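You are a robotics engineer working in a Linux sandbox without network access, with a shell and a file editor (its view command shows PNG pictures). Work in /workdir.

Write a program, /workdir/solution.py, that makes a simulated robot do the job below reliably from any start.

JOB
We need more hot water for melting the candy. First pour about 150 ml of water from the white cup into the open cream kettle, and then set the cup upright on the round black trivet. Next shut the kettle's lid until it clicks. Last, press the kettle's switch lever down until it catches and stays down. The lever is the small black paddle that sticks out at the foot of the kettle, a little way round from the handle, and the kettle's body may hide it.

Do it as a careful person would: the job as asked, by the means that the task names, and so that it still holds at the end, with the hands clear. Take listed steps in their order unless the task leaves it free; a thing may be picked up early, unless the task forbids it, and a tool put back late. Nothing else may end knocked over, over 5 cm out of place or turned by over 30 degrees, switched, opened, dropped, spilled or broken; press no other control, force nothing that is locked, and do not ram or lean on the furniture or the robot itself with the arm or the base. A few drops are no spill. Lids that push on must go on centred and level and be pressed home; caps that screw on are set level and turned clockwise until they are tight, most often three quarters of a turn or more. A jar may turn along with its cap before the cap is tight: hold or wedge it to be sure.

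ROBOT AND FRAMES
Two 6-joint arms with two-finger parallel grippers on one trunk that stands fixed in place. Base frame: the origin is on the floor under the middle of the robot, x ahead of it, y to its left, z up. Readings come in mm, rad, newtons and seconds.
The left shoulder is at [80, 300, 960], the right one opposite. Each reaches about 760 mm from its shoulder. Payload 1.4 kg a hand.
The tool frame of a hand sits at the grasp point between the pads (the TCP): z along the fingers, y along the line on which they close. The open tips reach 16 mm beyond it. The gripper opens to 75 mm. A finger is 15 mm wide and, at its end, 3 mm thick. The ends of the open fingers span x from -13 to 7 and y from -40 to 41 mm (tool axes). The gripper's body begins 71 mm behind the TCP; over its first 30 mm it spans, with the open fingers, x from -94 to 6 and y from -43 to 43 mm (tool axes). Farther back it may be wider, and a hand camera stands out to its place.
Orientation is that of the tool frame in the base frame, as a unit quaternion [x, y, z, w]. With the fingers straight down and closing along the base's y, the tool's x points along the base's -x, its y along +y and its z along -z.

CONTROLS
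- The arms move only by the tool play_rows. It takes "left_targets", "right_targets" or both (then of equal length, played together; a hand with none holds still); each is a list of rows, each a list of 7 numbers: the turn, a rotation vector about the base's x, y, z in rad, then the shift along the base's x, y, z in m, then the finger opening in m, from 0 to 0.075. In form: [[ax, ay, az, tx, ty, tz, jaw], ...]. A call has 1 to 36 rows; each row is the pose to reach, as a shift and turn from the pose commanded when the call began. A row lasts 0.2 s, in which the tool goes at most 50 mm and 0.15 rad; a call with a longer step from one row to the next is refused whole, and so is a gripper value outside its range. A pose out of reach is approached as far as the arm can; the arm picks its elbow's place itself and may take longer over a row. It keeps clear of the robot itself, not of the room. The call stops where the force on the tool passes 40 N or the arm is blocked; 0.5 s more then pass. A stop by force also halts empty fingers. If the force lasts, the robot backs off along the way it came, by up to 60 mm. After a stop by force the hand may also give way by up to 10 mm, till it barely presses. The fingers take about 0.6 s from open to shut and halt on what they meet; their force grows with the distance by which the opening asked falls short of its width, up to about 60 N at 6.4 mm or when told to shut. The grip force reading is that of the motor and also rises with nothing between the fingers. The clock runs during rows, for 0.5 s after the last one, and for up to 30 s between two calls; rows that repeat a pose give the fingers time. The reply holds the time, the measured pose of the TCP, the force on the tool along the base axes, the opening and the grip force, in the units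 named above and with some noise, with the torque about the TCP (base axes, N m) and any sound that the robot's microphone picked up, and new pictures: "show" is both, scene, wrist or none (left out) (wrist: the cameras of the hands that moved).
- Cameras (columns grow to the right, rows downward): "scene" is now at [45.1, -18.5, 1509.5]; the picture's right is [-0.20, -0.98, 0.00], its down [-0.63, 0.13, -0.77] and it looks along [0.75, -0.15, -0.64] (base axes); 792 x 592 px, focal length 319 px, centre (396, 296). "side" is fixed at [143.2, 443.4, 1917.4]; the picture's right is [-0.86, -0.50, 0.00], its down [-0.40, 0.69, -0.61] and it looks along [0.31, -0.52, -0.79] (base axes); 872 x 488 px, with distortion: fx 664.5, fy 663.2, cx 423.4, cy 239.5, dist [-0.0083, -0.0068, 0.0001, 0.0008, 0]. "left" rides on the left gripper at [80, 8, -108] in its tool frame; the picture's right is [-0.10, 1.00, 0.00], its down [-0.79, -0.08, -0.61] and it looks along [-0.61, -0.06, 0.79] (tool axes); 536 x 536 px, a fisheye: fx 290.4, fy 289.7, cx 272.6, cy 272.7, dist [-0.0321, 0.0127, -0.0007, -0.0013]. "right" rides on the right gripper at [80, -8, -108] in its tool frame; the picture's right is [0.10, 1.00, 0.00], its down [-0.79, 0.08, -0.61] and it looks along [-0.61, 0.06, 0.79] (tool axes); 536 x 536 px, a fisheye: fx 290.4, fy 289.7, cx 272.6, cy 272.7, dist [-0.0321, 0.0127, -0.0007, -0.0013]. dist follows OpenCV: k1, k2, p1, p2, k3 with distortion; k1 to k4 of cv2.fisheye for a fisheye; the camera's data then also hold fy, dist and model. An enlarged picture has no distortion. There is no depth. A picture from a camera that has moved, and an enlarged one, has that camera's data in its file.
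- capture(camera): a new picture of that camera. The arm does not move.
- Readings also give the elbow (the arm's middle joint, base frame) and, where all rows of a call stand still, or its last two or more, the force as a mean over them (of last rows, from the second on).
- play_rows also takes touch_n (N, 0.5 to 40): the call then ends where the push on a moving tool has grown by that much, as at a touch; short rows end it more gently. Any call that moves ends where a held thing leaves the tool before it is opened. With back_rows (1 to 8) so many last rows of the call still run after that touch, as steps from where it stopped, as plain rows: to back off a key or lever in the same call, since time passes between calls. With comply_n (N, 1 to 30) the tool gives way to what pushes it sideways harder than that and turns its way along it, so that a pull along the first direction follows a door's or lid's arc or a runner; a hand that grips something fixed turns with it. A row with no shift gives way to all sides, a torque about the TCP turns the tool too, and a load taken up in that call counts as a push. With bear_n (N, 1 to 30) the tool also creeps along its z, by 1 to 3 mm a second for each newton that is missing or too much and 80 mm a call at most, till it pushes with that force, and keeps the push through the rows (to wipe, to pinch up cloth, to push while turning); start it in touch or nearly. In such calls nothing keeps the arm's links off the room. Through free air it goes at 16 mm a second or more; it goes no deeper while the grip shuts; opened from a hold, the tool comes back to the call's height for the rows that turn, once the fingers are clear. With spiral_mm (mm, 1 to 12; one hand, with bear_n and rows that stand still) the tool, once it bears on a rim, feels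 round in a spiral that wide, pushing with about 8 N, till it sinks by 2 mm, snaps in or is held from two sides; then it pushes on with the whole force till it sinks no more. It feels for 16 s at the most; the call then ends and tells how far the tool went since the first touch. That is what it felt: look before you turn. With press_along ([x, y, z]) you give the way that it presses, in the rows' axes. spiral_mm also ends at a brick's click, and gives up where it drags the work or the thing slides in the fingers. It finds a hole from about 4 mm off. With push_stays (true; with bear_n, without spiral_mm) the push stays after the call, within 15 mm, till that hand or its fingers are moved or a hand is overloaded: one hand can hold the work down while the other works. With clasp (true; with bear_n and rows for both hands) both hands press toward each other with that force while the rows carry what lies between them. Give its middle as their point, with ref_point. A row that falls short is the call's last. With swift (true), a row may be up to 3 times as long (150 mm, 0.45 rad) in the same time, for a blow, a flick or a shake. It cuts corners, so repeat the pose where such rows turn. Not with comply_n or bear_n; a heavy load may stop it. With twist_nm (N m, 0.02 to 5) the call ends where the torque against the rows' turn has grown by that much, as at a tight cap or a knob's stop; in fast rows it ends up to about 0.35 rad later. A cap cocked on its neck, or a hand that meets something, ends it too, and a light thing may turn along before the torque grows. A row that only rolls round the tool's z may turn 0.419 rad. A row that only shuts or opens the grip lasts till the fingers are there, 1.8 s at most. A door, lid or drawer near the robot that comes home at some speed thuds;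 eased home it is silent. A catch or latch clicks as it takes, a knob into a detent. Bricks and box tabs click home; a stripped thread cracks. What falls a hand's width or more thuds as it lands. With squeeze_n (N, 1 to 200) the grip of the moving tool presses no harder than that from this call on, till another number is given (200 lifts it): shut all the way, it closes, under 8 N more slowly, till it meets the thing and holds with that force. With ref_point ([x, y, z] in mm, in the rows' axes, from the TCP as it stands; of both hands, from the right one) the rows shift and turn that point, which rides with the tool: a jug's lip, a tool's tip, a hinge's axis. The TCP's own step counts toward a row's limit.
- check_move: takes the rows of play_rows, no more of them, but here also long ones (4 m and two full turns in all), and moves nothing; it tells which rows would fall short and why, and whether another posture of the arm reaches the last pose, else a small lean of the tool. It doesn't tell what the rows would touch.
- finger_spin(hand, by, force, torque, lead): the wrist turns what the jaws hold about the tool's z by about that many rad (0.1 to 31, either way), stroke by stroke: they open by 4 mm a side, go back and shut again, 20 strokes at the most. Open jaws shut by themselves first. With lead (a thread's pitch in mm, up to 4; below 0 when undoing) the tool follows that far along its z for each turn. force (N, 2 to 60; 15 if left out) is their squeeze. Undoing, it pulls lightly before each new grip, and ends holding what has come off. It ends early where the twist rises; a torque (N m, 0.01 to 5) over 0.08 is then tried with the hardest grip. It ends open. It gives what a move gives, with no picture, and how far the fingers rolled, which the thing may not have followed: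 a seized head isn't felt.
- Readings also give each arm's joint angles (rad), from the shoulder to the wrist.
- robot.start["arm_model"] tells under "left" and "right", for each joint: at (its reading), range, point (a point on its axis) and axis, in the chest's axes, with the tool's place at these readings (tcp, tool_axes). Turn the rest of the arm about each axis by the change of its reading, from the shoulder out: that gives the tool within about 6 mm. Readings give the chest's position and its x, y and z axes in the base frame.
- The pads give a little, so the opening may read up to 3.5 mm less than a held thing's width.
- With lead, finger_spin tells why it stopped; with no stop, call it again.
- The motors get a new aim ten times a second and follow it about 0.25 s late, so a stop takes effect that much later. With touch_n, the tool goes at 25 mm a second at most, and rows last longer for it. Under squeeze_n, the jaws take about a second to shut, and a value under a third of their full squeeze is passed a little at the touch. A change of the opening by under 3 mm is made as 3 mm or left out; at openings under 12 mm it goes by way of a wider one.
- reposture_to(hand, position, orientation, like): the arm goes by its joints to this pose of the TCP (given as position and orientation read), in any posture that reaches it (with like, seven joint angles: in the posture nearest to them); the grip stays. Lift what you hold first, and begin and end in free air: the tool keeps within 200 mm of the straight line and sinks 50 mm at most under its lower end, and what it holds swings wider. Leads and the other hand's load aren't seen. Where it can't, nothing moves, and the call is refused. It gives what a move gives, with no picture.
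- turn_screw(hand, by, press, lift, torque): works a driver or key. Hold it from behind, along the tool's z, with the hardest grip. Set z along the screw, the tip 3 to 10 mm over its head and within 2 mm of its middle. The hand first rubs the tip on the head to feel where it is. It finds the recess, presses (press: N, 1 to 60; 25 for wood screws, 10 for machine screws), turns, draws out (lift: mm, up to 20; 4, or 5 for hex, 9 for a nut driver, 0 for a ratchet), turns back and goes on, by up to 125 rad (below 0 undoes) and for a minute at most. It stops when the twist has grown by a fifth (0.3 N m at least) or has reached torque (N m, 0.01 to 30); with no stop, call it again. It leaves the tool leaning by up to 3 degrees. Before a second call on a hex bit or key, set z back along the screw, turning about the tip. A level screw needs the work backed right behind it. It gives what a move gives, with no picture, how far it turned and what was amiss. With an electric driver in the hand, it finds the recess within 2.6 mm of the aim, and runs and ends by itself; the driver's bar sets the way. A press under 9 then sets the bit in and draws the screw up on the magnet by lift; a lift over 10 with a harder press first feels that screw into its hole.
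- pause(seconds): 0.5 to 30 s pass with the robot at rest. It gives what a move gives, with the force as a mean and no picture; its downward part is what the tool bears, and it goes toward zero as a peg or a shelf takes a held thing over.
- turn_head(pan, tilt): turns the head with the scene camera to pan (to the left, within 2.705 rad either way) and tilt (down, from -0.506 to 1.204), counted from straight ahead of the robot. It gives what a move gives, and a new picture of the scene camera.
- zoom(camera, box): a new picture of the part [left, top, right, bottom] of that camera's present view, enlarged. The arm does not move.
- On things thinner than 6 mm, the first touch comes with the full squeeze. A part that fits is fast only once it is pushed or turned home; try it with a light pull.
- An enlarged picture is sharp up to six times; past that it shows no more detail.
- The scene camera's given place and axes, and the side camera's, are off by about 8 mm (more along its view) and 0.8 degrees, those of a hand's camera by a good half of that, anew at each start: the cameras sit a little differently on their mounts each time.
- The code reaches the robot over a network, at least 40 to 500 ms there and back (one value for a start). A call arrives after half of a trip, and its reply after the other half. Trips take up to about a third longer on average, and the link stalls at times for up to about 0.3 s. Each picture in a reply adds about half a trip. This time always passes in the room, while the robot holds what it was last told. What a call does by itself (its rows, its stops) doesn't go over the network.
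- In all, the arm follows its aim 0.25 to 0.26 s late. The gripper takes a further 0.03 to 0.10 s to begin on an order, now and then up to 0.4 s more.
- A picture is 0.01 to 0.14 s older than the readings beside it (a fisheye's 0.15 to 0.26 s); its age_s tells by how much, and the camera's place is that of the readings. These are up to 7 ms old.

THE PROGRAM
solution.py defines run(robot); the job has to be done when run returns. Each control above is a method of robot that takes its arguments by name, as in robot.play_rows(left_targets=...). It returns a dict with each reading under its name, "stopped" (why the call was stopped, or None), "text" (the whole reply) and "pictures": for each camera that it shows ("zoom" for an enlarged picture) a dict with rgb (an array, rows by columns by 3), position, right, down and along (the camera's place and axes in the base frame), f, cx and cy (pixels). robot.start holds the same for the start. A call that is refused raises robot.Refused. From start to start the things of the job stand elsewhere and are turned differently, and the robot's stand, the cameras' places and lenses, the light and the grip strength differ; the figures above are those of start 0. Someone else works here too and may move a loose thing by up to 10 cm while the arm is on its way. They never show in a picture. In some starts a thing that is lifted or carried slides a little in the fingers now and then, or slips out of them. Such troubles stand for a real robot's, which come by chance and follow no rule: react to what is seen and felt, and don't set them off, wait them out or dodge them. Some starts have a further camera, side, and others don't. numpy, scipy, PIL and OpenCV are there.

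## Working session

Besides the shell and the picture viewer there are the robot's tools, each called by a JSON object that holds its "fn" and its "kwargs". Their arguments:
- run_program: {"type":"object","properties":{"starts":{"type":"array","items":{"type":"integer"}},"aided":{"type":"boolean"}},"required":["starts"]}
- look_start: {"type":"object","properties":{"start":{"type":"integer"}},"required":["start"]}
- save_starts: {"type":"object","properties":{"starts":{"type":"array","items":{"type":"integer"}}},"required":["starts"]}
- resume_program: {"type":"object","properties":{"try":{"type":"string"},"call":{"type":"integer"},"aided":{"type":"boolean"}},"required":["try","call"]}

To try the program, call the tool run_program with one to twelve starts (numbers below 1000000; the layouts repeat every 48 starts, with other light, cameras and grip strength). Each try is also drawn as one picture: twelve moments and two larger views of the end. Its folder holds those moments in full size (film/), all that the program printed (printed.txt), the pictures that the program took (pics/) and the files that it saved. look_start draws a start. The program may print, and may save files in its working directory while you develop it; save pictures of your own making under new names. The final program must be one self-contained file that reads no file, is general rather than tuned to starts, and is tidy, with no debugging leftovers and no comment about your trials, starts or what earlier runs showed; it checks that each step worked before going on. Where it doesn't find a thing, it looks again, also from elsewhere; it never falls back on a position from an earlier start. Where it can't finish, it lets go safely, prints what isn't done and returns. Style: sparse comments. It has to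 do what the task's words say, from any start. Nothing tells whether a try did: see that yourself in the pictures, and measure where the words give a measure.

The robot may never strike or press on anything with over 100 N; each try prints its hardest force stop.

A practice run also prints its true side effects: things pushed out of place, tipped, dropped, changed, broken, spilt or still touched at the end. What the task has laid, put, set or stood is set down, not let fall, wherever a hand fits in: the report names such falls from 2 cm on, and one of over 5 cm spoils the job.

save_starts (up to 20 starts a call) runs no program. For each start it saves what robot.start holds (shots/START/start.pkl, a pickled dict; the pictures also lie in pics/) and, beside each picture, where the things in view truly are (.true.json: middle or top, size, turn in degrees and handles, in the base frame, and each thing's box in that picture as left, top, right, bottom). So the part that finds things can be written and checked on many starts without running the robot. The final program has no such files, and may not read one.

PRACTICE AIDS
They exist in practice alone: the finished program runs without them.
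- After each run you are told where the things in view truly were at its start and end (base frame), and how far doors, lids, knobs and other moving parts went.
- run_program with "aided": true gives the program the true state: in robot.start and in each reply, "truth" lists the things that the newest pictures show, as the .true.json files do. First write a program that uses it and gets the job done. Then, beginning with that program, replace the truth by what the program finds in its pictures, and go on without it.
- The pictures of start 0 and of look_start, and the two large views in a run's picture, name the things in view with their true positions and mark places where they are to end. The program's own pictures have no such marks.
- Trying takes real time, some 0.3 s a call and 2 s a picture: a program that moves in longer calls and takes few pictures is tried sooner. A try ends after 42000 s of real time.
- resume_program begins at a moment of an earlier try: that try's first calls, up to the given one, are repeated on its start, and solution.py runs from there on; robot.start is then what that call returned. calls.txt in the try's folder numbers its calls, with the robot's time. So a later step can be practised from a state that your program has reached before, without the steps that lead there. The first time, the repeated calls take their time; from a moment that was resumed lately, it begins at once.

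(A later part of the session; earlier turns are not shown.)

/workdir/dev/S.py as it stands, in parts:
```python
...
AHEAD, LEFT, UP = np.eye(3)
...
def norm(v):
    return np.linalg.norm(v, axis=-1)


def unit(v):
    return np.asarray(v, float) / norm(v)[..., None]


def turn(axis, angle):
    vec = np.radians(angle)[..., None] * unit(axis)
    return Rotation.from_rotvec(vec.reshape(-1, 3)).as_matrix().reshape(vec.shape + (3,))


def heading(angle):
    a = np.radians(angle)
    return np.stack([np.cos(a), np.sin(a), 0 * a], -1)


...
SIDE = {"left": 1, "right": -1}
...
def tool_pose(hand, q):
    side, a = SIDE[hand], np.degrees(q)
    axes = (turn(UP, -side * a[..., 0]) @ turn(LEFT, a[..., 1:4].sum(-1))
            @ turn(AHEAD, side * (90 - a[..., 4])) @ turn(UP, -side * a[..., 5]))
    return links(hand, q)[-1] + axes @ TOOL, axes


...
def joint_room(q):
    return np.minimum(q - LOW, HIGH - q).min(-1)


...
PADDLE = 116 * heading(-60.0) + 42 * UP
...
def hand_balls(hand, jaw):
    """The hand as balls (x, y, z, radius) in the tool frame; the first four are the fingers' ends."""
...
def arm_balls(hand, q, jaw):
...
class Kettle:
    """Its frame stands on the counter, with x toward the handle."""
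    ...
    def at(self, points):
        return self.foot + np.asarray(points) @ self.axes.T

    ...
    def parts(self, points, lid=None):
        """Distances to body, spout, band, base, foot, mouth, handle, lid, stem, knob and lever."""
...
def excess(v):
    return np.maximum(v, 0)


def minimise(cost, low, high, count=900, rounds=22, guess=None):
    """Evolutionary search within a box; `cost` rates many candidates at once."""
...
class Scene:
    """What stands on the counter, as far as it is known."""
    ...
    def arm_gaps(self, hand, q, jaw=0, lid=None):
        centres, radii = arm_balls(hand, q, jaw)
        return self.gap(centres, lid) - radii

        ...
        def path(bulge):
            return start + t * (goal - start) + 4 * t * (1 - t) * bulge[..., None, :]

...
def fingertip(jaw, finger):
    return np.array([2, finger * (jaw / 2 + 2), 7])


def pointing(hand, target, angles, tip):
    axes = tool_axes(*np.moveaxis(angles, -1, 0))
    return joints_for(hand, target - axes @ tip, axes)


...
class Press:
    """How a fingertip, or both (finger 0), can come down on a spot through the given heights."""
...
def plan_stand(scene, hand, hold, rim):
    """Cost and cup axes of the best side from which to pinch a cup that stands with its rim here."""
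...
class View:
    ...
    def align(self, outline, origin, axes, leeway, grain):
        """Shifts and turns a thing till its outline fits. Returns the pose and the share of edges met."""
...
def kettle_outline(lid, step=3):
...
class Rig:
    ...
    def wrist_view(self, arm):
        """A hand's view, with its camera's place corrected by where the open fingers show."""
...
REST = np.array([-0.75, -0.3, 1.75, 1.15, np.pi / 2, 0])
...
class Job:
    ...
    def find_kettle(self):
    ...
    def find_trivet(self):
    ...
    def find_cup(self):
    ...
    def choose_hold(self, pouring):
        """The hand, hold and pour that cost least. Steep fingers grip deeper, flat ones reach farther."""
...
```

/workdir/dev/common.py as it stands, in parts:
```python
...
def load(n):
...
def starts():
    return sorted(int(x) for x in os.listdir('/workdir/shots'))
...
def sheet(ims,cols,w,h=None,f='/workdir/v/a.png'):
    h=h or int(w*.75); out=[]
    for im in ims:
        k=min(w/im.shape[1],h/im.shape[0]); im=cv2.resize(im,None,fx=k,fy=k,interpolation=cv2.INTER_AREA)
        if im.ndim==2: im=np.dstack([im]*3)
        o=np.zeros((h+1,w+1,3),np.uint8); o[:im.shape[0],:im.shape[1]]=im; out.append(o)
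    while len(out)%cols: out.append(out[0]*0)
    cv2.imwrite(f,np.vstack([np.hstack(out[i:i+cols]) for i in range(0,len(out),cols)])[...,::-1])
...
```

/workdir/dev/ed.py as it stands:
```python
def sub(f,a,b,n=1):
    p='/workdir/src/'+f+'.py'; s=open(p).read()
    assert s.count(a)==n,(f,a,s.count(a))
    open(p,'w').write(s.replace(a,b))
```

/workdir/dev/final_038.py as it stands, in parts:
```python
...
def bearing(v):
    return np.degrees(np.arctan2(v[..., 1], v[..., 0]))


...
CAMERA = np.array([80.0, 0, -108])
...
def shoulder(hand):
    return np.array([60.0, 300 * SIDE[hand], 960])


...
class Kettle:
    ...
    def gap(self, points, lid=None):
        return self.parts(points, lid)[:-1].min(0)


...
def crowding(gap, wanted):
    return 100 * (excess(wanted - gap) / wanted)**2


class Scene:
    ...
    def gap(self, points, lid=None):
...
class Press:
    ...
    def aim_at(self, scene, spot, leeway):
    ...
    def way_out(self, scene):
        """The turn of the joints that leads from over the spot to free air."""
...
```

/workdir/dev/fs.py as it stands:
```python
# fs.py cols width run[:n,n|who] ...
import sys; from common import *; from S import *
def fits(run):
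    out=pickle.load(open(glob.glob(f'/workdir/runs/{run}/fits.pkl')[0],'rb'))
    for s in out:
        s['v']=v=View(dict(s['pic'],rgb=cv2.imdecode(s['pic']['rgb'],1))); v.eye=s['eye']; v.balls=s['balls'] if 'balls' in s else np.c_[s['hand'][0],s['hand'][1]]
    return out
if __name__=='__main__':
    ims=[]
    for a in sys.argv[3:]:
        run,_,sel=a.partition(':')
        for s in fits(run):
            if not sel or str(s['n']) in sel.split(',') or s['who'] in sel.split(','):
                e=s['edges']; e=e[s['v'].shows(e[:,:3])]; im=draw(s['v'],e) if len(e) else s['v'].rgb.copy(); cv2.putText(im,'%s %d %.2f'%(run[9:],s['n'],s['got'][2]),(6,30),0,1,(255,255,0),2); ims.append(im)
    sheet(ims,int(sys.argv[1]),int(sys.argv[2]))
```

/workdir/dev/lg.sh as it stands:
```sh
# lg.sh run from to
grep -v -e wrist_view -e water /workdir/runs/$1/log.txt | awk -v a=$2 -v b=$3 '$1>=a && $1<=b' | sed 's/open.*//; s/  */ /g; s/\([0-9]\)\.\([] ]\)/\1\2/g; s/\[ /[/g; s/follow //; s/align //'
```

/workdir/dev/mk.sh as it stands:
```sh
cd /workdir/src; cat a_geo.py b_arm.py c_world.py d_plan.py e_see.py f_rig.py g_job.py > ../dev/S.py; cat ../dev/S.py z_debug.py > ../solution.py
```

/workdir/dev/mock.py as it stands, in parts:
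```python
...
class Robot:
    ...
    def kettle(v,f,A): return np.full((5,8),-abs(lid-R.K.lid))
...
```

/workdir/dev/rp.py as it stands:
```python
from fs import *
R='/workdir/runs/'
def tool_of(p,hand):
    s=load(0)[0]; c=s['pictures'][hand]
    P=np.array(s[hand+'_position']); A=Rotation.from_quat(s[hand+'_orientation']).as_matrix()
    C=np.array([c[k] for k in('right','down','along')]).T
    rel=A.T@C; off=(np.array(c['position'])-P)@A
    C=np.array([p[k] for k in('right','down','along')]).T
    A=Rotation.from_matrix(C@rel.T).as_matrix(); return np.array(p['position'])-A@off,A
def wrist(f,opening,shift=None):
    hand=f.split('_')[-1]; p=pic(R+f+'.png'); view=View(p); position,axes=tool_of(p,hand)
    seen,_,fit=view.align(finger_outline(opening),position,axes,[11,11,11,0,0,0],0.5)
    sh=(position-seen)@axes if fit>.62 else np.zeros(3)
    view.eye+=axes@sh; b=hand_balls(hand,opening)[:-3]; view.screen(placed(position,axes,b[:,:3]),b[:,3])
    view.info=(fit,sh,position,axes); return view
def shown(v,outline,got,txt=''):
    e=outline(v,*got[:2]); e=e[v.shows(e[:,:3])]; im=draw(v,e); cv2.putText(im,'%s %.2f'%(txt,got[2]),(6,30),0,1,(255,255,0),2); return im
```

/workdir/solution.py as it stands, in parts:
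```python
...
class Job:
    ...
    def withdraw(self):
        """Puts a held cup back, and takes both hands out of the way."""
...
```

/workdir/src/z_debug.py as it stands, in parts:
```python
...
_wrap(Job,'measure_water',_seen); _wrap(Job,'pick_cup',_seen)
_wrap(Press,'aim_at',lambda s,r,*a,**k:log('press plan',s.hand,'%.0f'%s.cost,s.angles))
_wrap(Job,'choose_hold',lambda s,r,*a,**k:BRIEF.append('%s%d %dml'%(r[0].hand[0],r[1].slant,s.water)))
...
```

```bash
cd /workdir/dev && python3 - <<'E'
from rp import *
import collections
c=collections.Counter()
for n in starts():
    s,T=load(n); c[tuple(T['kettle']['centre'][:2])]+=1
print(len(starts()),sorted(c.items()))
for xy in [(711,200),(721,191),(661,200),(661,50),(711,150),(711,100),(711,250)]:
    K=Kettle(np.r_[xy,910.],turn(UP,110.)); sc=Scene(K)
    for f in(-1,1):
        p=Press(sc,'left',K.at(PADDLE),75.,f,[30,14,0],115)
        q,span=pointing('left',p.spot+p.heights[:,None]*UP,p.angles,p.tip)
        g=sc.arm_gaps('left',q,75.).min(0); touching=[(1-f)//2+k for k in(0,2)]; g[touching]=99
        o=np.argsort(g)[:5]; cen=arm_balls('left',q[1],75.)[0]
        print(xy,f,'%.0f'%p.cost,p.angles,'span',span.max().round(),'room %.2f'%joint_room(q).min(),[(int(i),int(g[i]),int(K.parts(cen[i]).argmin())) for i in o])
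print(hand_balls('left',75.)[[4,5,6,7,8,9,10,11,18,19,20,27,28,29,31,32,33]])
fs_=[s for s in fits('039_start42') if s['who']=='kettle_from'][-5:]
ims=[shown(s['v'],kettle_outline(0.),s['got'],str(s['n'])) for s in fs_]+[pic(R+'039_start42/pics/150_left.png')['rgb']]
ims+=[pic(R+'038_start42/pics/%d_left.png'%n)['rgb'] for n in (158,163,169)]
sheet(ims,3,430,430)
E
```

```text
36 [((550.0, 80.0), 9), ((550.0, 130.0), 3), ((550.0, 180.0), 7), ((600.0, 30.0), 4), ((600.0, 130.0), 8), ((600.0, 180.0), 3), ((600.0, 230.0), 1), ((650.0, 80.0), 1)]
(711, 200) -1 217 [-37.7   0.   44.1] span 506.0 room 0.59 [(24, -10, 6), (31, -10, 6), (30, -10, 6), (17, -8, 0), (15, 0, 0)]
(711, 200) 1 174 [-24.9   0.  -69.3] span 499.0 room 0.72 [(33, -1, 6), (31, -1, 0), (18, 0, 6), (5, 5, 0), (9, 6, 0)]
(721, 191) -1 276 [-33.3   0.   41.5] span 508.0 room 0.56 [(30, -15, 6), (31, -14, 6), (17, -13, 0), (24, -6, 6), (15, -4, 0)]
(721, 191) 1 182 [-25.   0. -69.] span 508.0 room 0.57 [(33, -1, 6), (31, -1, 0), (18, 0, 6), (5, 5, 0), (9, 5, 0)]
(661, 200) -1 105 [-48.4   9.4  40. ] span 507.0 room 0.52 [(24, 3, 6), (31, 3, 10), (17, 3, 0), (15, 12, 0), (30, 13, 6)]
(661, 200) 1 118 [-36.2   0.  -71.2] span 478.0 room 0.70 [(32, 3, 6), (33, 3, 6), (10, 11, 10), (3, 12, 0), (18, 13, 6)]
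(661, 50) -1 83 [-51.8  11.2  39.7] span 508.0 room 0.57 [(17, 7, 0), (31, 7, 10), (24, 7, 6), (15, 15, 0), (30, 20, 6)]
(661, 50) 1 120 [-36.2   0.  -71.2] span 467.0 room 0.82 [(33, 3, 6), (32, 3, 6), (10, 11, 10), (3, 12, 0), (18, 13, 6)]
(711, 150) -1 197 [-38.    2.3  42.3] span 507.0 room 0.59 [(30, -8, 6), (31, -8, 6), (24, -7, 6), (17, -7, 0), (15, 0, 0)]
(711, 150) 1 172 [-24.9   0.2 -68.6] span 494.0 room 0.80 [(31, -1, 0), (33, -1, 6), (18, 0, 6), (5, 4, 0), (9, 5, 0)]
(711, 100) -1 189 [-38.7   3.1  42.3] span 508.0 room 0.57 [(24, -7, 6), (30, -7, 6), (17, -7, 0), (31, -6, 6), (15, 1, 0)]
(711, 100) 1 160 [-28.9   0.  -98.7] span 508.0 room 0.34 [(33, 0, 6), (16, 0, 10), (32, 0, 6), (12, 2, 10), (14, 3, 10)]
(711, 250) -1 286 [-41.5   1.2  78.3] span 498.0 room 0.60 [(24, -17, 6), (17, -17, 6), (27, -16, 6), (26, -11, 6), (30, -10, 6)]
(711, 250) 1 185 [-24.8   0.  -68.9] span 508.0 room 0.56 [(31, -1, 0), (33, -1, 6), (18, 0, 6), (5, 5, 0), (9, 5, 0)]
[[  -3.    44.5  -18.    11. ]
 [  -3.   -44.5  -18.    11. ]
 [ -18.    46.5  -28.    11. ]
 [ -18.   -46.5  -28.    11. ]
 [  -6.    48.5  -36.    13. ]
 [  -6.   -48.5  -36.    13. ]
 [  -8.    51.5  -55.    16. ]
 [  -8.   -51.5  -55.    16. ]
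 [ -12.   -30.   -84.    19. ]
 [ -12.     0.   -84.    19. ]
 [ -12.    30.   -84.    19. ]
 [ -44.     0.  -120.    31. ]
 [ -44.     0.  -145.    31. ]
 [ -44.     0.  -168.    31. ]
 [  86.     8.  -117.    19. ]
 [  55.     6.  -122.     9. ]
 [  25.     4.  -126.     9. ]]
```

View /workdir/v/a.png

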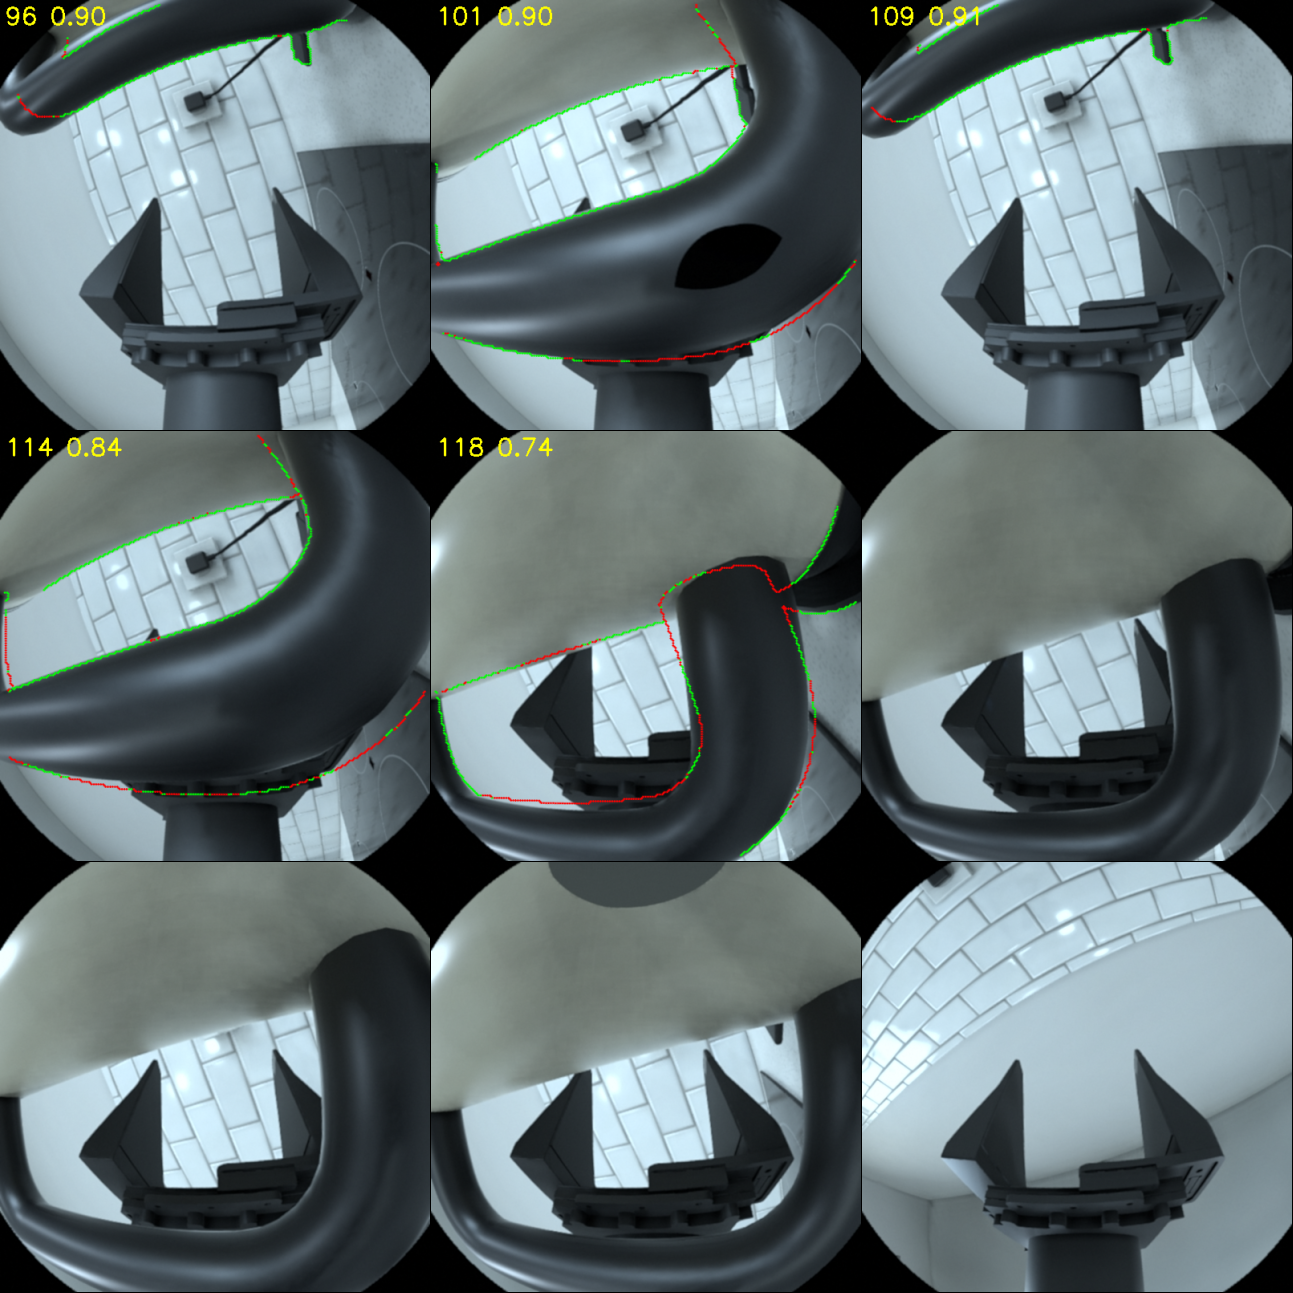

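```bash
cd /workdir/dev && python3 - <<'E'
from rp import *
for xy in [(711,200),(661,50)]:
  K=Kettle(np.r_[xy,910.],turn(UP,110.)); sc=Scene(K)
  for f in(-1,1):
   for back,out,smax in[(0,0,508),(7,0,508),(7,4,508),(7,4,513),(10,6,513)]:
    H=np.array([20,10,0]); 
    def ev(x,jaw=75.):
        tip=fingertip(jaw,f)+[0,0,back]; spot=K.at(PADDLE+out*heading(-60.))
        q,span=pointing('left',spot+H[:,None]*UP,x[:,None],tip)
        g=sc.arm_gaps('left',q,jaw).min(1); g[:,[(1-f)//2+k for k in(0,2)]]=99
        return q,span,g
    def cost(x):
        q,span,g=ev(x); return -g.min(-1)+5*excess(span-smax).max(-1)+500*excess(.1-joint_room(q)).max(-1)
    x,c=minimise(cost,[-90,-10,-118],[10,50,118],6000,25); q,span,g=ev(x[None]); g=g[0]; o=np.argsort(g)[:5]; cen=arm_balls('left',q[0,1],75.)[0]
    print(xy,f,back,out,'gap %.1f'%-c,x,'span',span.max().round(),[(int(i),int(g[i]),int(K.parts(cen[i]).argmin())) for i in o])
E
cd ..; ls runs/039_start42/film runs/039_start42/pics | grep -v json | tr '\n' ' '; ls src
```

```text
(711, 200) -1 0 0 gap -9.1 [-38.1   1.1  43.4] span 508.0 [(24, -9, 6), (30, -9, 6), (31, -8, 6), (17, -7, 0), (15, 0, 0)]
(711, 200) -1 7 0 gap -8.0 [-34.5   5.5  37.5] span 508.0 [(30, -8, 6), (31, -7, 6), (24, -7, 6), (17, -6, 0), (21, 0, 6)]
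(711, 200) -1 7 4 gap -7.2 [-33.8   5.2  38.5] span 508.0 [(30, -7, 6), (31, -7, 6), (24, -7, 6), (17, -5, 0), (21, 2, 6)]
(711, 200) -1 7 4 gap -5.2 [-34.3   6.7  37.5] span 513.0 [(31, -5, 6), (30, -5, 6), (24, -5, 6), (17, -5, 0), (21, 4, 6)]
(711, 200) -1 10 6 gap -4.2 [-32.4   8.1  35.7] span 513.0 [(30, -4, 6), (31, -4, 6), (24, -4, 6), (17, -3, 0), (21, 4, 6)]
(711, 200) 1 0 0 gap 1.5 [-32.2  -7.3 -69.6] span 508.0 [(31, 1, 3), (33, 1, 6), (18, 1, 6), (10, 4, 3), (32, 9, 6)]
(711, 200) 1 7 0 gap 6.1 [-32.2  -4.  -75.3] span 508.0 [(18, 6, 6), (33, 6, 6), (10, 6, 3), (32, 11, 6), (8, 12, 10)]
(711, 200) 1 7 4 gap 6.1 [-31.6  -4.5 -72.9] span 508.0 [(33, 6, 6), (10, 6, 3), (18, 6, 6), (32, 10, 6), (31, 11, 3)]
(711, 200) 1 7 4 gap 7.9 [-33.6  -3.3 -71.3] span 513.0 [(10, 7, 3), (33, 7, 6), (18, 8, 6), (32, 8, 6), (31, 12, 6)]
(711, 200) 1 10 6 gap 9.3 [-32.9  -1.9 -72.1] span 513.0 [(10, 9, 3), (18, 9, 6), (32, 9, 6), (33, 9, 6), (8, 15, 10)]
(661, 50) -1 0 0 gap 8.4 [-53.   11.4  40. ] span 508.0 [(24, 8, 6), (31, 8, 10), (17, 8, 0), (15, 17, 0), (30, 21, 6)]
(661, 50) -1 7 0 gap 10.2 [-78.3   1.3  86.7] span 508.0 [(11, 10, 10), (17, 10, 6), (16, 10, 6), (13, 11, 3), (9, 15, 10)]
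(661, 50) -1 7 4 gap 10.9 [-49.   14.2  36.4] span 508.0 [(24, 10, 6), (17, 10, 0), (31, 10, 10), (15, 20, 0), (30, 24, 6)]
(661, 50) -1 7 4 gap 12.5 [-50.6  14.7  36.7] span 513.0 [(24, 12, 6), (31, 12, 10), (17, 12, 0), (15, 22, 0), (30, 26, 6)]
(661, 50) -1 10 6 gap 13.8 [-48.9  15.8  35.2] span 513.0 [(24, 13, 6), (31, 13, 10), (17, 13, 0), (15, 23, 0), (30, 28, 6)]
(661, 50) 1 0 0 gap 10.0 [-55.4  -1.6 -67.2] span 508.0 [(31, 10, 6), (1, 10, 0), (10, 11, 10), (3, 13, 0), (8, 16, 10)]
(661, 50) 1 7 0 gap 13.5 [-55.4   0.9 -68.7] span 508.0 [(31, 13, 6), (10, 13, 10), (1, 13, 0), (3, 17, 0), (8, 18, 10)]
(661, 50) 1 7 4 gap 14.4 [-55.    1.1 -66.3] span 508.0 [(10, 14, 10), (31, 14, 6), (1, 14, 0), (3, 18, 0), (8, 18, 10)]
(661, 50) 1 7 4 gap 15.0 [-56.2   1.8 -66.9] span 513.0 [(10, 15, 10), (31, 15, 6), (1, 15, 0), (3, 19, 0), (8, 19, 10)]
(661, 50) 1 10 6 gap 16.9 [-55.7   3.1 -66.4] span 513.0 [(31, 16, 6), (10, 16, 10), (1, 16, 0), (8, 20, 10), (3, 20, 0)]
runs/039_start42/film: 00_0s.png 01_17s.png 02_39s.png 03_61s.png 04_97s.png 05_118s.png 06_135s.png 07_167s.png 08_217s.png 09_269s.png 10_307s.png 11_345s.png  runs/039_start42/pics: 000_left.png 000_right.png 000_scene.png 000_side.png 006_scene.png 007_zoom.png 008_scene.png 009_zoom.png 010_scene.png 011_zoom.png 015_left.png 017_left.png 024_left.png 027_zoom.png 028_zoom.png 037_zoom.png 040_zoom.png 042_zoom.png 054_zoom.png 055_zoom.png 059_right.png 061_right.png 067_right.png 070_zoom.png 071_zoom.png 073_zoom.png 084_zoom.png 085_zoom.png 086_zoom.png 091_zoom.png 094_left.png 098_left.png 101_left.png 115_zoom.png 118_left.png 123_left.png 130_zoom.png 133_left.png 138_left.png 143_left.png 150_left.png a_geo.py
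b_arm.py
c_world.py
d_plan.py
e_see.py
f_rig.py
g_job.py
x1.py
x2.py
x3.py
x4.py
x5.py
x6.py
x7.py
x8.py
x9.py
x_rig.py
z_debug.py
```

```bash
cd /workdir/dev && nproc && cat > j1.py <<'E'
from rp import *
import multiprocessing as mp, collections, time
cv2.setNumThreads(1)
runs=sorted(os.path.basename(os.path.dirname(f)) for p in('030','032','035','037','039') for f in glob.glob(R+p+'_*/fits.pkl'))
def job(run):
    out=[]; rng=np.random.default_rng(1); seen=False
    for s in fits(run):
        if s['who'] not in('pick_cup','see_held_cup'): continue
        kind=s['who']+('_w' if s['v'].fisheye else '_z')
        if kind=='see_held_cup_z' and s['got'][2]>.85: continue
        for k in range(2):
            g=s['guess'][0]+rng.normal(size=3)*5*k; t=time.time()
            o,A,f=s['v'].align(cup_outline,g,s['guess'][1],*s['args'])
            out.append((kind,run,s['n'],k,f,norm(o-s['got'][0]),s['got'][2],time.time()-t))
    return out
if __name__=='__main__':
    res=sum(mp.Pool(int(sys.argv[1])).map(job,runs),[])
    for kind in sorted({r[0] for r in res}):
        a=[r for r in res if r[0]==kind]; print(kind,len(a),'time %.1f'%np.mean([r[-1] for r in a]),'median %.2f'%np.median([r[4] for r in a]))
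        for r in a:
            if r[4]<.78 or r[5]>6: print('   %s %d k%d fit %.2f off %.0f was %.2f'%r[1:7])
E
time OMP_NUM_THREADS=1 OPENBLAS_NUM_THREADS=1 python3 j1.py $(nproc)
```

```text
2
pick_cup_w 162 time 1.1 median 0.94
see_held_cup_w 76 time 0.9 median 0.99
   037_start32 20 k0 fit 0.74 off 0 was 0.74
   037_start32 20 k1 fit 0.76 off 1 was 0.74
see_held_cup_z 10 time 0.7 median 0.75
   035_start10 33 k0 fit 0.62 off 0 was 0.62
   035_start10 33 k1 fit 0.83 off 13 was 0.62
   039_start43 29 k0 fit 0.47 off 0 was 0.47
   039_start43 29 k1 fit 0.56 off 12 was 0.47
   039_start43 31 k0 fit 0.70 off 0 was 0.70
   039_start43 31 k1 fit 0.61 off 30 was 0.70
real	2m53.229s
user	4m46.838s
sys	0m16.935s
```

```bash
cd /workdir/dev && sh lg.sh 039_start43 26 40; python3 fs.py 3 430 039_start43:29,31 035_start10:33
```

```text
 26 left travel [463 -32 1060] err [-0 -0 -1] F [0 0 -3] [0 -2 -1] o 8.4
 27 see_held_cup 0.99 [430 -19 1080] d [-2 -2 -1] tilt 31.9>31.9 yaw -75 
 28 left travel [445 -52 1023] err [0 -0 -1] F [0 0 -3] [3 -4 -1] o 8.4
 29 see_held_cup 0.47 [448 -49 1051] d [-3 -26 0] tilt 0.1>6.7 yaw -136 
 30 left set_cup_down [445 -52 1003] err [0 0 4] F [0 0 -3] [2 -3 -0] o 8.4
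 31 see_held_cup 0.70 [464 -42 1012] d [13 -19 -18] tilt 0.5>2.4 yaw -131 
 32 left set_cup_down [447 -54 990] err [3 -3 11] F [0 0 -3] [-1 -1 1] o 8.4
 33 left set_cup_down [446 -54 989] err [2 -3 6] F [0 0 0] [-2 1 0] o 8.4
 36 left rise [446 -51 1032] err [1 1 -7] F [0 0 0] [-0 0 -4] o 39.6
 37 left travel [253 480 1071] err [-0 0 -2] F [0 0 0] [0 -1 1] o 39.6
 38 find_cup 0.97 [464 -46 1008] d [13 -23 1] tilt 0.0>0.0 yaw 0 
 39 find_trivet 0.82 [538 -208 916] d [-0 0 0] tilt 0.0>0.0 yaw 0 
 40 right travel [483 -80 1085] err [0 1 -1] F [0 0 0] [-3 -2 -1] o 50.0
```

View /workdir/v/a.png

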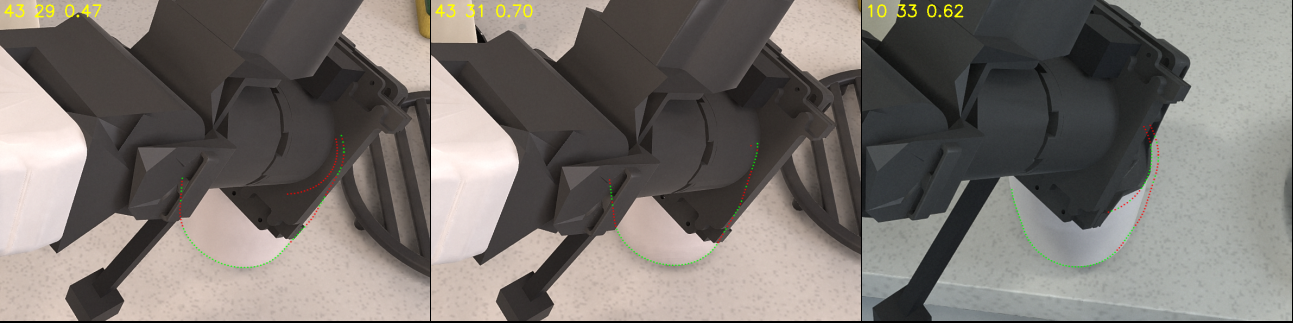

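```bash
cd /workdir/dev && python3 - <<'E'
from rp import *
rng=np.random.default_rng(0)
for f,ref in [('038_start42/pics/015_left','039_start42'),('038_start42/pics/026_left','039_start42'),('038_start46/pics/013_right','039_start46')]:
    s=[s for s in fits(ref) if s['who']=='pick_cup'][0]; g=s['guess']
    v=wrist(f,50.); J=rng.normal(size=(6,3))*3
    for nearer,lee,grain in((0,32,.6),(0,32,.4),(15,32,.6),(15,22,.4),(-15,22,.4)):
        r=[v.align(cup_outline,g[0]+j+nearer*unit(v.eye-g[0]),g[1],[lee]*3+[6,6,0],grain) for j in J]
        print(f[9:11],nearer,lee,grain,*['%.2f/%d'%(x[2],norm(x[0]-s['got'][0])) for x in r])
E
```

```text
42 0 32 0.6 0.59/36 0.59/36 0.59/36 0.58/36 0.58/31 0.59/36
42 0 32 0.4 0.59/36 0.59/36 0.59/36 0.59/36 0.59/36 0.59/36
42 15 32 0.6 0.90/1 0.57/27 0.90/1 0.90/1 0.90/1 0.90/1
42 15 22 0.4 0.89/0 0.89/0 0.89/0 0.89/0 0.89/0 0.89/0
42 -15 22 0.4 0.60/41 0.60/41 0.60/41 0.60/41 0.59/36 0.60/41
42 0 32 0.6 0.63/39 0.62/41 0.63/39 0.63/39 0.63/39 0.63/39
42 0 32 0.4 0.63/39 0.63/39 0.63/39 0.63/39 0.63/39 0.63/39
42 15 32 0.6 0.76/3 0.63/39 0.64/39 0.72/10 0.88/0 0.69/24
42 15 22 0.4 0.87/0 0.87/0 0.87/0 0.87/0 0.87/0 0.87/0
42 -15 22 0.4 0.63/39 0.63/39 0.63/39 0.63/39 0.63/39 0.63/39
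46 0 32 0.6 0.86/2 0.86/2 0.86/2 0.86/2 0.86/2 0.86/2
46 0 32 0.4 0.86/2 0.86/2 0.86/2 0.86/2 0.86/2 0.86/2
46 15 32 0.6 0.86/2 0.86/2 0.85/2 0.86/2 0.86/2 0.86/2
46 15 22 0.4 0.86/2 0.85/2 0.86/2 0.86/2 0.86/2 0.85/2
46 -15 22 0.4 0.87/2 0.84/20 0.84/20 0.86/2 0.84/20 0.86/2
```

```bash
cd /workdir/dev && python3 - <<'E'
from rp import *
run='038_start46'
files=sorted(f for f in glob.glob(R+run+'/pics/*.png') if '/000_' not in f)
class Rb:
    def __init__(s):
        s.start=load(0)[0]; s.start['pictures']['scene']=pic(R+run+'/pics/000_scene.png')
        for h in SIDE:
            p,A=tool_pose(h,REST); s.start[h+'_position']=p; s.start[h+'_orientation']=Rotation.from_matrix(A).as_quat()
    def capture(s,camera): return dict(text='',pictures={camera:pic(files.pop(0))})
    def zoom(s,camera,box): return dict(text='',pictures={'zoom':pic(files.pop(0))})
j=Job(Rb()); j.find_kettle(); j.find_trivet(); j.find_cup(); print(j.scene.kettle.foot,j.scene.cup,files[0])
arm,hold,plan=j.choose_hold(True); axes=plan_stand(j.scene,arm.hand,hold,j.scene.cup)[1]; ims=[]
for o in(49.8,49.9,50.,50.1,50.2,50.3):
    v=wrist(run+'/pics/013_right',o); r=v.align(cup_outline,j.scene.cup,axes,[32,32,32,6,6,0],.6); print(o,v.info[:2],r[0],r[2]); 
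    if r[2]<.8: ims.append(shown(v,cup_outline,r))
rng=np.random.default_rng(0)
for k in range(12):
    r=v.align(cup_outline,j.scene.cup+rng.normal(size=3)*3-15*unit(v.eye-j.scene.cup),axes,[22,22,22,6,6,0],.4); print(r[0],r[2])
    if norm(r[0]-[376,-106,1022])>8: ims.append(shown(v,cup_outline,r))
sheet((ims+[v.rgb])[:3],3,430,430)
E
```

```text
[567.7  58.  910. ] [ 381.8 -107.7 1006.7] /workdir/runs/038_start46/pics/013_right.png
49.8 (np.float64(0.9621212121212122), array([ 7.2, -4. , -3.8])) [ 378.4 -103.3 1022.2] 0.8622047244094488
49.9 (np.float64(0.9621212121212122), array([ 7.6, -4.1, -4.7])) [ 382.   -99.2 1017.5] 0.7316017316017316
50.0 (np.float64(0.9621212121212122), array([ 7.8, -4.1, -4.9])) [ 377.4 -103.9 1022.3] 0.8661417322834646
50.1 (np.float64(0.9621212121212122), array([ 7.9, -4.1, -5.1])) [ 377.1 -104.1 1022.3] 0.8622047244094488
50.2 (np.float64(0.9696969696969697), array([ 8.1, -4.1, -5.4])) [ 376.8 -104.3 1022.4] 0.8582677165354331
50.3 (np.float64(0.9696969696969697), array([ 8.2, -4.1, -5.4])) [ 376.7 -104.3 1022.3] 0.8622047244094488
[ 387.   -92.5 1012.4] 0.8325581395348837
[ 387.   -92.5 1012.4] 0.8372093023255813
[ 387.   -92.4 1012.3] 0.8372093023255813
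[ 386.9  -92.6 1012.4] 0.8372093023255813
[ 376.8 -104.3 1022.3] 0.8622047244094488
[ 387.   -92.5 1012.4] 0.8325581395348837
[ 387.   -92.4 1012.4] 0.8372093023255813
[ 376.8 -104.3 1022.3] 0.8622047244094488
[ 387.   -92.4 1012.3] 0.8372093023255813
[ 387.   -92.5 1012.4] 0.8325581395348837
[ 376.8 -104.2 1022.3] 0.8661417322834646
[ 387.   -92.5 1012.4] 0.8372093023255813
```

View /workdir/v/a.png

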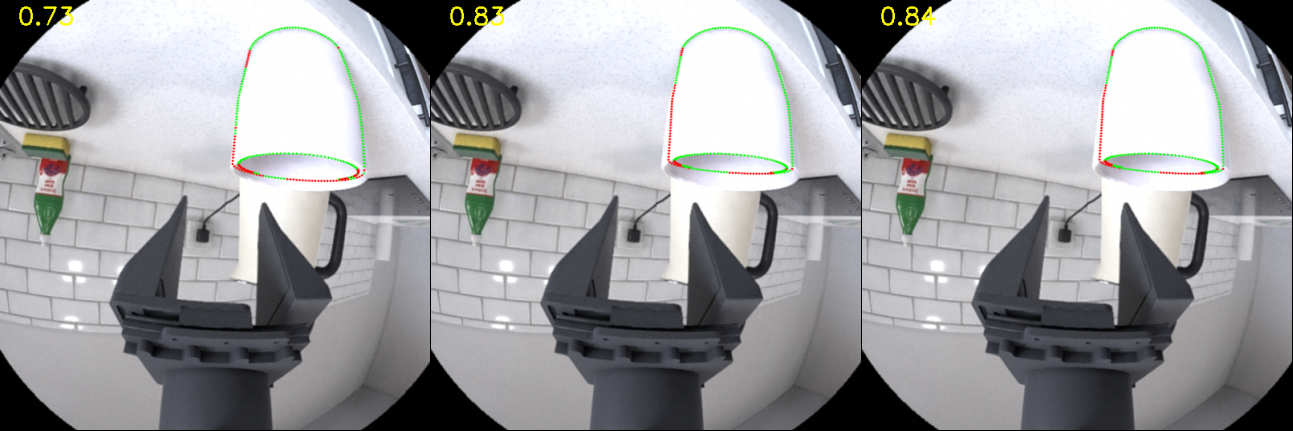

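```bash
cd /workdir/dev && python3 - <<'E'
from ed import sub
sub('g_job','''    def cup_close_up(self):
''','''    def cup_from(self, arm, rim, axes):
        """Likewise the standing cup. Its outline may settle too small, so a second search begins nearer."""
        view = self.rig.wrist_view(arm)
        return max((view.align(cup_outline, rim + nearer * unit(view.eye - rim), axes, [leeway] * 3 + [6, 6, 0], grain)
                    for nearer, leeway, grain in ((0, 32, 0.6), (15, 22, 0.4))), key=lambda found: found[2])

    def cup_close_up(self):
''')
sub('g_job','self.rig.wrist_view(arm).align(cup_outline, rim, axes, [32, 32, 32, 6, 6, 0], 0.6)','self.cup_from(arm, rim, axes)')
E
cd .. && sh dev/mk.sh && cd dev && cat > j2.py <<'E'
from j1 import *
from types import SimpleNamespace as N
def job(run):
    out=[]; rng=np.random.default_rng(2)
    for s in fits(run):
        if s['who']!='pick_cup': continue
        g=s['guess'][0]+rng.normal(size=3)*6
        o,A,f=Job.cup_from(N(rig=N(wrist_view=lambda a:s['v'])),None,g,s['guess'][1])
        out.append((run,s['n'],f,norm(o-s['got'][0]),s['got'][2]))
    return out
if __name__=='__main__':
    a=sum(mp.Pool(2).map(job,runs),[]); print(len(a),'min %.2f'%min(r[2] for r in a),np.percentile([r[3] for r in a],[50,90,100]))
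    for r in a:
        if r[2]<.8 or r[3]>3: print('   %s %d fit %.2f off %.0f was %.2f'%r)
E
OMP_NUM_THREADS=1 OPENBLAS_NUM_THREADS=1 python3 j2.py
for r in ../runs/03[0259]_*/ ../runs/037_*/; do [ -f $r/log.txt ] && echo $(basename $r) $(grep "find_kettle" $r/log.txt | head -1 | awk '{print $5,$6}') $(grep "press plan" $r/log.txt | tail -1 | cut -d' ' -f3- | sed 's/press plan//;s/plan//') $(grep creep $r/log.txt | tail -5 | sed 's/.*err \(\[[^]]*\]\).*/\1/; s/\.//g; s/  */ /g; s/\[ /[/'); done
```

```text
81 min 0.83 [0.1 0.4 4.1]
   032_start22 13 fit 0.83 off 4 was 0.86
030_start11 [609. -11. left 37 [-60. 16. 42.] [-1 1 -7] [-0 2 -6] [-0 1 -6] [-0 -1 -6] [0 1 -1]
030_start14 [619. -12. left 42 [-60. 17. 42.] [-1 -0 -8] [-0 1 -5] [1 1 -2] [0 -0 -4] [0 0 -1]
030_start15 [616. 150. left 37 [-59. 17. 41.] [0 -0 -5] [1 -0 -6] [2 -2 4] [0 -1 0] [1 -1 1]
030_start17 [584. 145. left 18 [-64. 21. 41.] [-2 -0 -5] [-2 0 -4] [-2 1 -1] [-0 0 1] [0 0 2]
030_start2 [566. 148. left 17 [-65. 20. 40.] [0 0 -6] [-1 -1 -5] [-1 0 -4] [-1 -0 2] [-0 -0 7]
030_start5 [552. 51. left 23 [-44. 35. -6.] [2 3 3] [1 4 1] [2 4 3] [3 4 -4] [6 3 1]
030_start7 [555. 56. left 15 [-42. 33. -5.] [3 0 4] [-0 0 -5] [0 0 -3] [-0 -1 -3] [3 -1 4]
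030_start9 [564. 55. left 12 [-69. 21. 39.] [-1 -1 -4] [-2 -1 0] [-1 -0 5] [-0 0 1] [0 0 -1]
032_start18 [565. 151. left 20 [-63. 22. 41.] [-1 0 -4] [-2 -1 -4] [-2 -0 -5] [0 -0 -2] [-1 -0 -1]
032_start19 [611. 98. left 32 [-59. 18. 41.] [-0 0 -10] [-2 1 -11] [-0 2 -1] [0 1 -5] [1 1 2]
032_start20 [569. 40.
032_start22 [598. 101. left 41 [-63. 14. 41.] [0 1 -8] [1 1 -4] [-0 1 5] [0 -0 -0] [-0 -0 0]
032_start24 [626. -7. left 54 [-56. 20. 42.] [0 0 8] [0 -1 2] [1 -0 3] [-0 -1 2] [0 -0 2]
032_start25 [566. 101. left 17 [-66. 21. 40.] [0 1 -9] [-1 -0 -7] [-0 0 -6] [-1 0 -4] [0 -0 -0]
032_start29 [607. 151. left 30 [-57. 18. 41.] [-0 2 -2] [2 2 -7] [-0 2 -5] [-0 1 -2] [1 -0 2]
032_start30 [607. 90. left 32 [-59. 18. 41.] [-1 1 -6] [-1 0 -4] [-1 1 1] [-2 -0 -2] [-1 -0 3]
035_start10 [617. 195. left 63 [-61. 10. 41.] [-1 0 -7] [-1 1 -4] [1 1 -3] [1 0 -7] [0 0 -0]
035_start21 [561. 46. left 26 [-36. 33. -6.] [-1 1 -8] [-0 1 1] [-1 1 5] [-1 0 -0] [0 -1 1]
035_start23 [594. 93. left 34 [-62. 15. 41.] [-1 -0 -8] [-0 1 -5] [-1 -0 6] [-0 -0 4] [0 -0 2]
035_start26 [560. 98. left 14 [-43. 33. -6.] [2 -0 6] [1 -1 -3] [-0 0 -1] [-0 -0 -1] [3 -1 -1]
035_start28 [560. 48. left 26 [-44. 34. -6.] [-1 1 1] [-0 -1 1] [-1 -1 -1] [-0 -0 -6] [0 -1 -1]
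035_start31 [598. 105. left 38 [-64. 13. 42.] [1 0 -2] [-1 -1 -9] [-1 -1 -6] [-0 -3 -6] [-0 -1 -1]
035_start32 [612. 110.
035_start33 [561. 158. left 43 [-46. 35. -7.] [1 0 -1] [0 0 -0] [-0 1 2] [0 -1 -7] [1 -2 -1]
035_start34 [561. 44. left 12 [-66. 25. 39.] [-1 -1 -4] [-2 -0 -3] [-1 -0 -2] [-0 -1 -1] [1 -0 3]
035_start35 [569. 154. left 30 [-45. 35. -6.] [-0 -0 0] [1 -1 4] [-0 -0 2] [-0 0 2] [2 -0 0]
039_start42 [721. 191. left 172 [-26. 2. -69.] [1 -1 -10] [0 -0 -14] [-0 6 -12] [-2 9 -1] [-1 8 6]
039_start43 [556. 184. left 48 [-44. 33. -7.] [-0 -1 -2] [1 1 -4] [1 0 -4] [-1 -0 -3] [0 0 -1]
039_start46 [562. 58. left 17 [-66. 22. 39.] [-1 1 -6] [1 -0 -6] [1 -0 -1] [0 -0 -3] [1 -1 5]
037_start1 [569. 146. left 24 [-45. 33. -6.] [2 2 -4] [0 2 3] [1 -1 2] [-0 0 -2] [1 -0 0]
037_start27 [665. 46. left 95 [-48. 16. 40.] [1 1 -6] [1 7 -4] [0 4 9] [1 2 9] [2 4 13]
037_start32 [612. 110. left 39 [-55. 19. 41.] [-1 1 -9] [-2 -0 -9] [-1 -0 -7] [-1 -0 -5] [1 1 -1]
037_start8 [617. -9. left 38 [-58. 18. 42.] [2 2 -3] [2 3 -6] [2 3 -7] [3 1 -2] [2 1 1]
```

```bash
cd /workdir/dev && cat mk.sh && python3 - <<'E'
from ed import sub
sub('d_plan','''    def __init__(self, scene, hand, spot, jaw, finger, heights, rolls):
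        self.hand, self.jaw, self.finger, self.heights = hand, jaw, finger, np.array(heights)
        self.tip = fingertip(jaw, finger) + (0 if finger else np.array([3, 0, -6]))
        self.angles = np.array([bearing(spot - shoulder(hand)), 42, 0])
        self.aim_at(scene, spot, [80, 42, rolls])
''','''    def __init__(self, scene, hand, spot, jaw, finger, heights, rolls):
        self.hand, self.jaw, self.finger, self.heights = hand, jaw, finger, np.array(heights)
        self.tip = fingertip(jaw, finger) + (0 if finger else np.array([3, 0, -6]))
        self.angles = np.array([bearing(spot - shoulder(hand)), 42, 0])
        self.aim_at(scene, spot, [80, 42, rolls])
        if finger and self.cost > 130:  # so little room that only the finger's very end gets there
            self.tip[2] += 7
            self.aim_at(scene, spot, [12, 2, 12])
''')
sub('d_plan','''            height = (position + axes @ self.tip - self.spot)[:, 2]
            return (3 * crowding(gap.min(-1), 25) + crowding(gap, 30).mean(-1) + 3 * crowding(gap[:, -1], 55)
                    + excess(60 - height) + 150 * norm(x)**2
''','''            height = (position + axes @ self.tip - self.spot)[:, 2]
            facing = (unit(handle - position - axes @ CAMERA) * (axes @ unit(-CAMERA))).sum(-1)
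            return (3 * crowding(gap.min(-1), 25) + crowding(gap, 30).mean(-1) + 3 * crowding(gap[:, -1], 55)
                    + excess(60 - height) + 150 * norm(x)**2 + 300 * abs(self.finger) * excess(0.8 - facing)
''')
sub('d_plan','''        t = np.linspace(0, 1, 12)**1.5
''','''        t, handle = np.linspace(0, 1, 12)**1.5, scene.kettle.at([80, 0, 70])
''')
E
cd .. && sh dev/mk.sh && cd dev && cat > j3.py <<'E'
from rp import *
import final_038 as O, S
for xy in [(711,200),(721,191),(701,205),(661,50),(611,200),(611,100),(561,50),(561,150),(561,200)]:
  for M in (O,S):
    K=M.Kettle(np.r_[xy,910.],turn(UP,110.),0.); sc=M.Scene(K)
    p=min((M.Press(sc,'left',K.at(PADDLE),75.,f,[30,14,0],115) for f in(-1,1)),key=lambda p:p.cost); f=p.finger
    q,span=pointing('left',p.spot+p.heights[:,None]*UP,p.angles,p.tip)
    g=sc.arm_gaps('left',q,75.); g[:,[(1-f)//2+k for k in(0,2)]]=99
    w=p.way_out(sc); Q=q[0]+np.array([.1,.2,.45,.7,1])[:,None]*w; P,A=tool_pose('left',Q)
    fac=(unit(K.at([80,0,70])-P-A@CAMERA)*(A@unit(-CAMERA))).sum(-1)
    print(xy,f,'%.0f'%p.cost,p.angles.round(),'span',span.max().round(),g.min(1).round(),g.argmin(1),'way',sc.arm_gaps('left',Q,75.).min(1).round(),'view',np.degrees(np.arccos(fac[[2,4]])).round(),(w*100).round())
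E
python3 j3.py | sed 's/\. / /g; s/\.\]/]/g; s/  */ /g'
```

```text
cd /workdir/src; cat a_geo.py b_arm.py c_world.py d_plan.py e_see.py f_rig.py g_job.py > ../dev/S.py; cat ../dev/S.py z_debug.py > ../solution.py
(711, 200) 1 174 [-25 0 -69] span 499.0 [-1 -1 -1] [33 33 31] way [ 0 3 21 31 55] view [54 66] [-20 -14 11 10 -15 10]
(711, 200) 1 123 [-31 -2 -74] span 508.0 [4 4 4] [33 18 18] way [ 9 16 28 41 52] view [45 44] [-21 -12 8 16 -40 17]
(721, 191) 1 182 [-25 0 -69] span 508.0 [-1 -1 -1] [33 33 31] way [ 0 4 19 29 55] view [55 68] [-20 -14 10 11 -16 10]
(721, 191) 1 144 [-25 -2 -81] span 504.0 [2 2 2] [33 33 18] way [ 5 11 26 41 52] view [47 48] [-20 -14 10 12 -40 6]
(701, 205) 1 164 [-35 0 -61] span 508.0 [-1 0 -1] [33 33 5] way [ 6 10 24 53 65] view [61 75] [-25 -5 -1 4 -9 2]
(701, 205) 1 102 [-35 -2 -73] span 508.0 [8 9 8] [33 18 18] way [13 18 30 39 51] view [44 42] [-22 -15 13 15 -40 16]
(661, 50) -1 83 [-52 11 40] span 508.0 [8 8 7] [24 24 17] way [13 18 29 45 68] view [47 49] [-15 0 -6 -3 6 -0]
(661, 50) -1 83 [-52 11 40] span 508.0 [8 8 7] [24 24 17] way [13 15 31 58 75] view [41 37] [-24 -4 0 -0 -20 -16]
(611, 200) -1 49 [-58 13 41] span 501.0 [13 13 13] [24 24 31] way [16 17 25 37 56] view [43 44] [-13 1 -7 -10 10 -3]
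(611, 200) -1 49 [-58 13 41] span 501.0 [13 13 13] [24 24 31] way [14 14 27 51 80] view [40 37] [-23 -1 -5 -3 -3 -6]
(611, 100) -1 32 [-62 14 41] span 497.0 [17 17 17] [24 24 17] way [18 20 28 39 55] view [43 44] [-11 0 -7 -6 7 1]
(611, 100) -1 32 [-62 14 41] span 497.0 [17 17 17] [24 24 17] way [17 20 36 58 87] view [40 37] [-21 2 -7 -8 -6 -12]
(561, 50) -1 14 [-69 19 39] span 486.0 [23 23 23] [17 17 31] way [24 26 34 43 55] view [41 42] [-10 -1 -7 -2 3 0]
(561, 50) -1 14 [-69 19 39] span 486.0 [23 23 23] [17 17 31] way [23 24 31 41 56] view [38 37] [-14 -4 -2 5 -4 -6]
(561, 150) -1 17 [-39 37 -7] span 495.0 [26 24 22] [11 11 31] way [29 32 39 47 55] view [62 65] [-4 -3 -4 -1 3 -2]
(561, 150) -1 17 [-39 37 -7] span 495.0 [26 24 22] [11 11 31] way [34 38 29 35 50] view [47 37] [-22 -20 15 31 -8 -11]
(561, 200) -1 25 [-38 37 -7] span 501.0 [26 24 20] [11 11 31] way [29 32 39 47 55] view [62 65] [-5 -3 -4 -2 -0 -0]
(561, 200) -1 25 [-38 37 -7] span 501.0 [26 24 20] [11 11 31] way [34 37 29 35 51] view [47 38] [-24 -16 12 31 -8 -10]
```

```bash
cd /workdir/dev && python3 - <<'E'
from ed import sub
sub('d_plan','''        if finger and self.cost > 130:  # so little room that only the finger's very end gets there
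''','''        self.cramped = bool(finger and self.cost > 130)
        if self.cramped:  # the finger's very end leaves the hand a little more room
''')
sub('d_plan','300 * abs(self.finger) * excess','300 * self.cramped * excess')
sub('g_job','''        plan = min(plans, key=lambda p: p.cost + 40 * self.tried.count((p.hand, p.finger)))
''','''        plans = [p for p in plans if all(p.cost < other.cost + 50 for other in plans)]
        plan = min(plans, key=lambda p: p.cost + 40 * self.tried.count((p.hand, p.finger)))
''')
E
cat > ../src/x10.py <<'E'
Job.pour=lambda s:(s.withdraw(),s.find_kettle(),s.find_trivet(),s.find_cup())
Job.stand_cup=lambda s:None
E
cd .. && sh dev/mk.sh && cat src/x10.py >> solution.py
```

```text
(no output)
```

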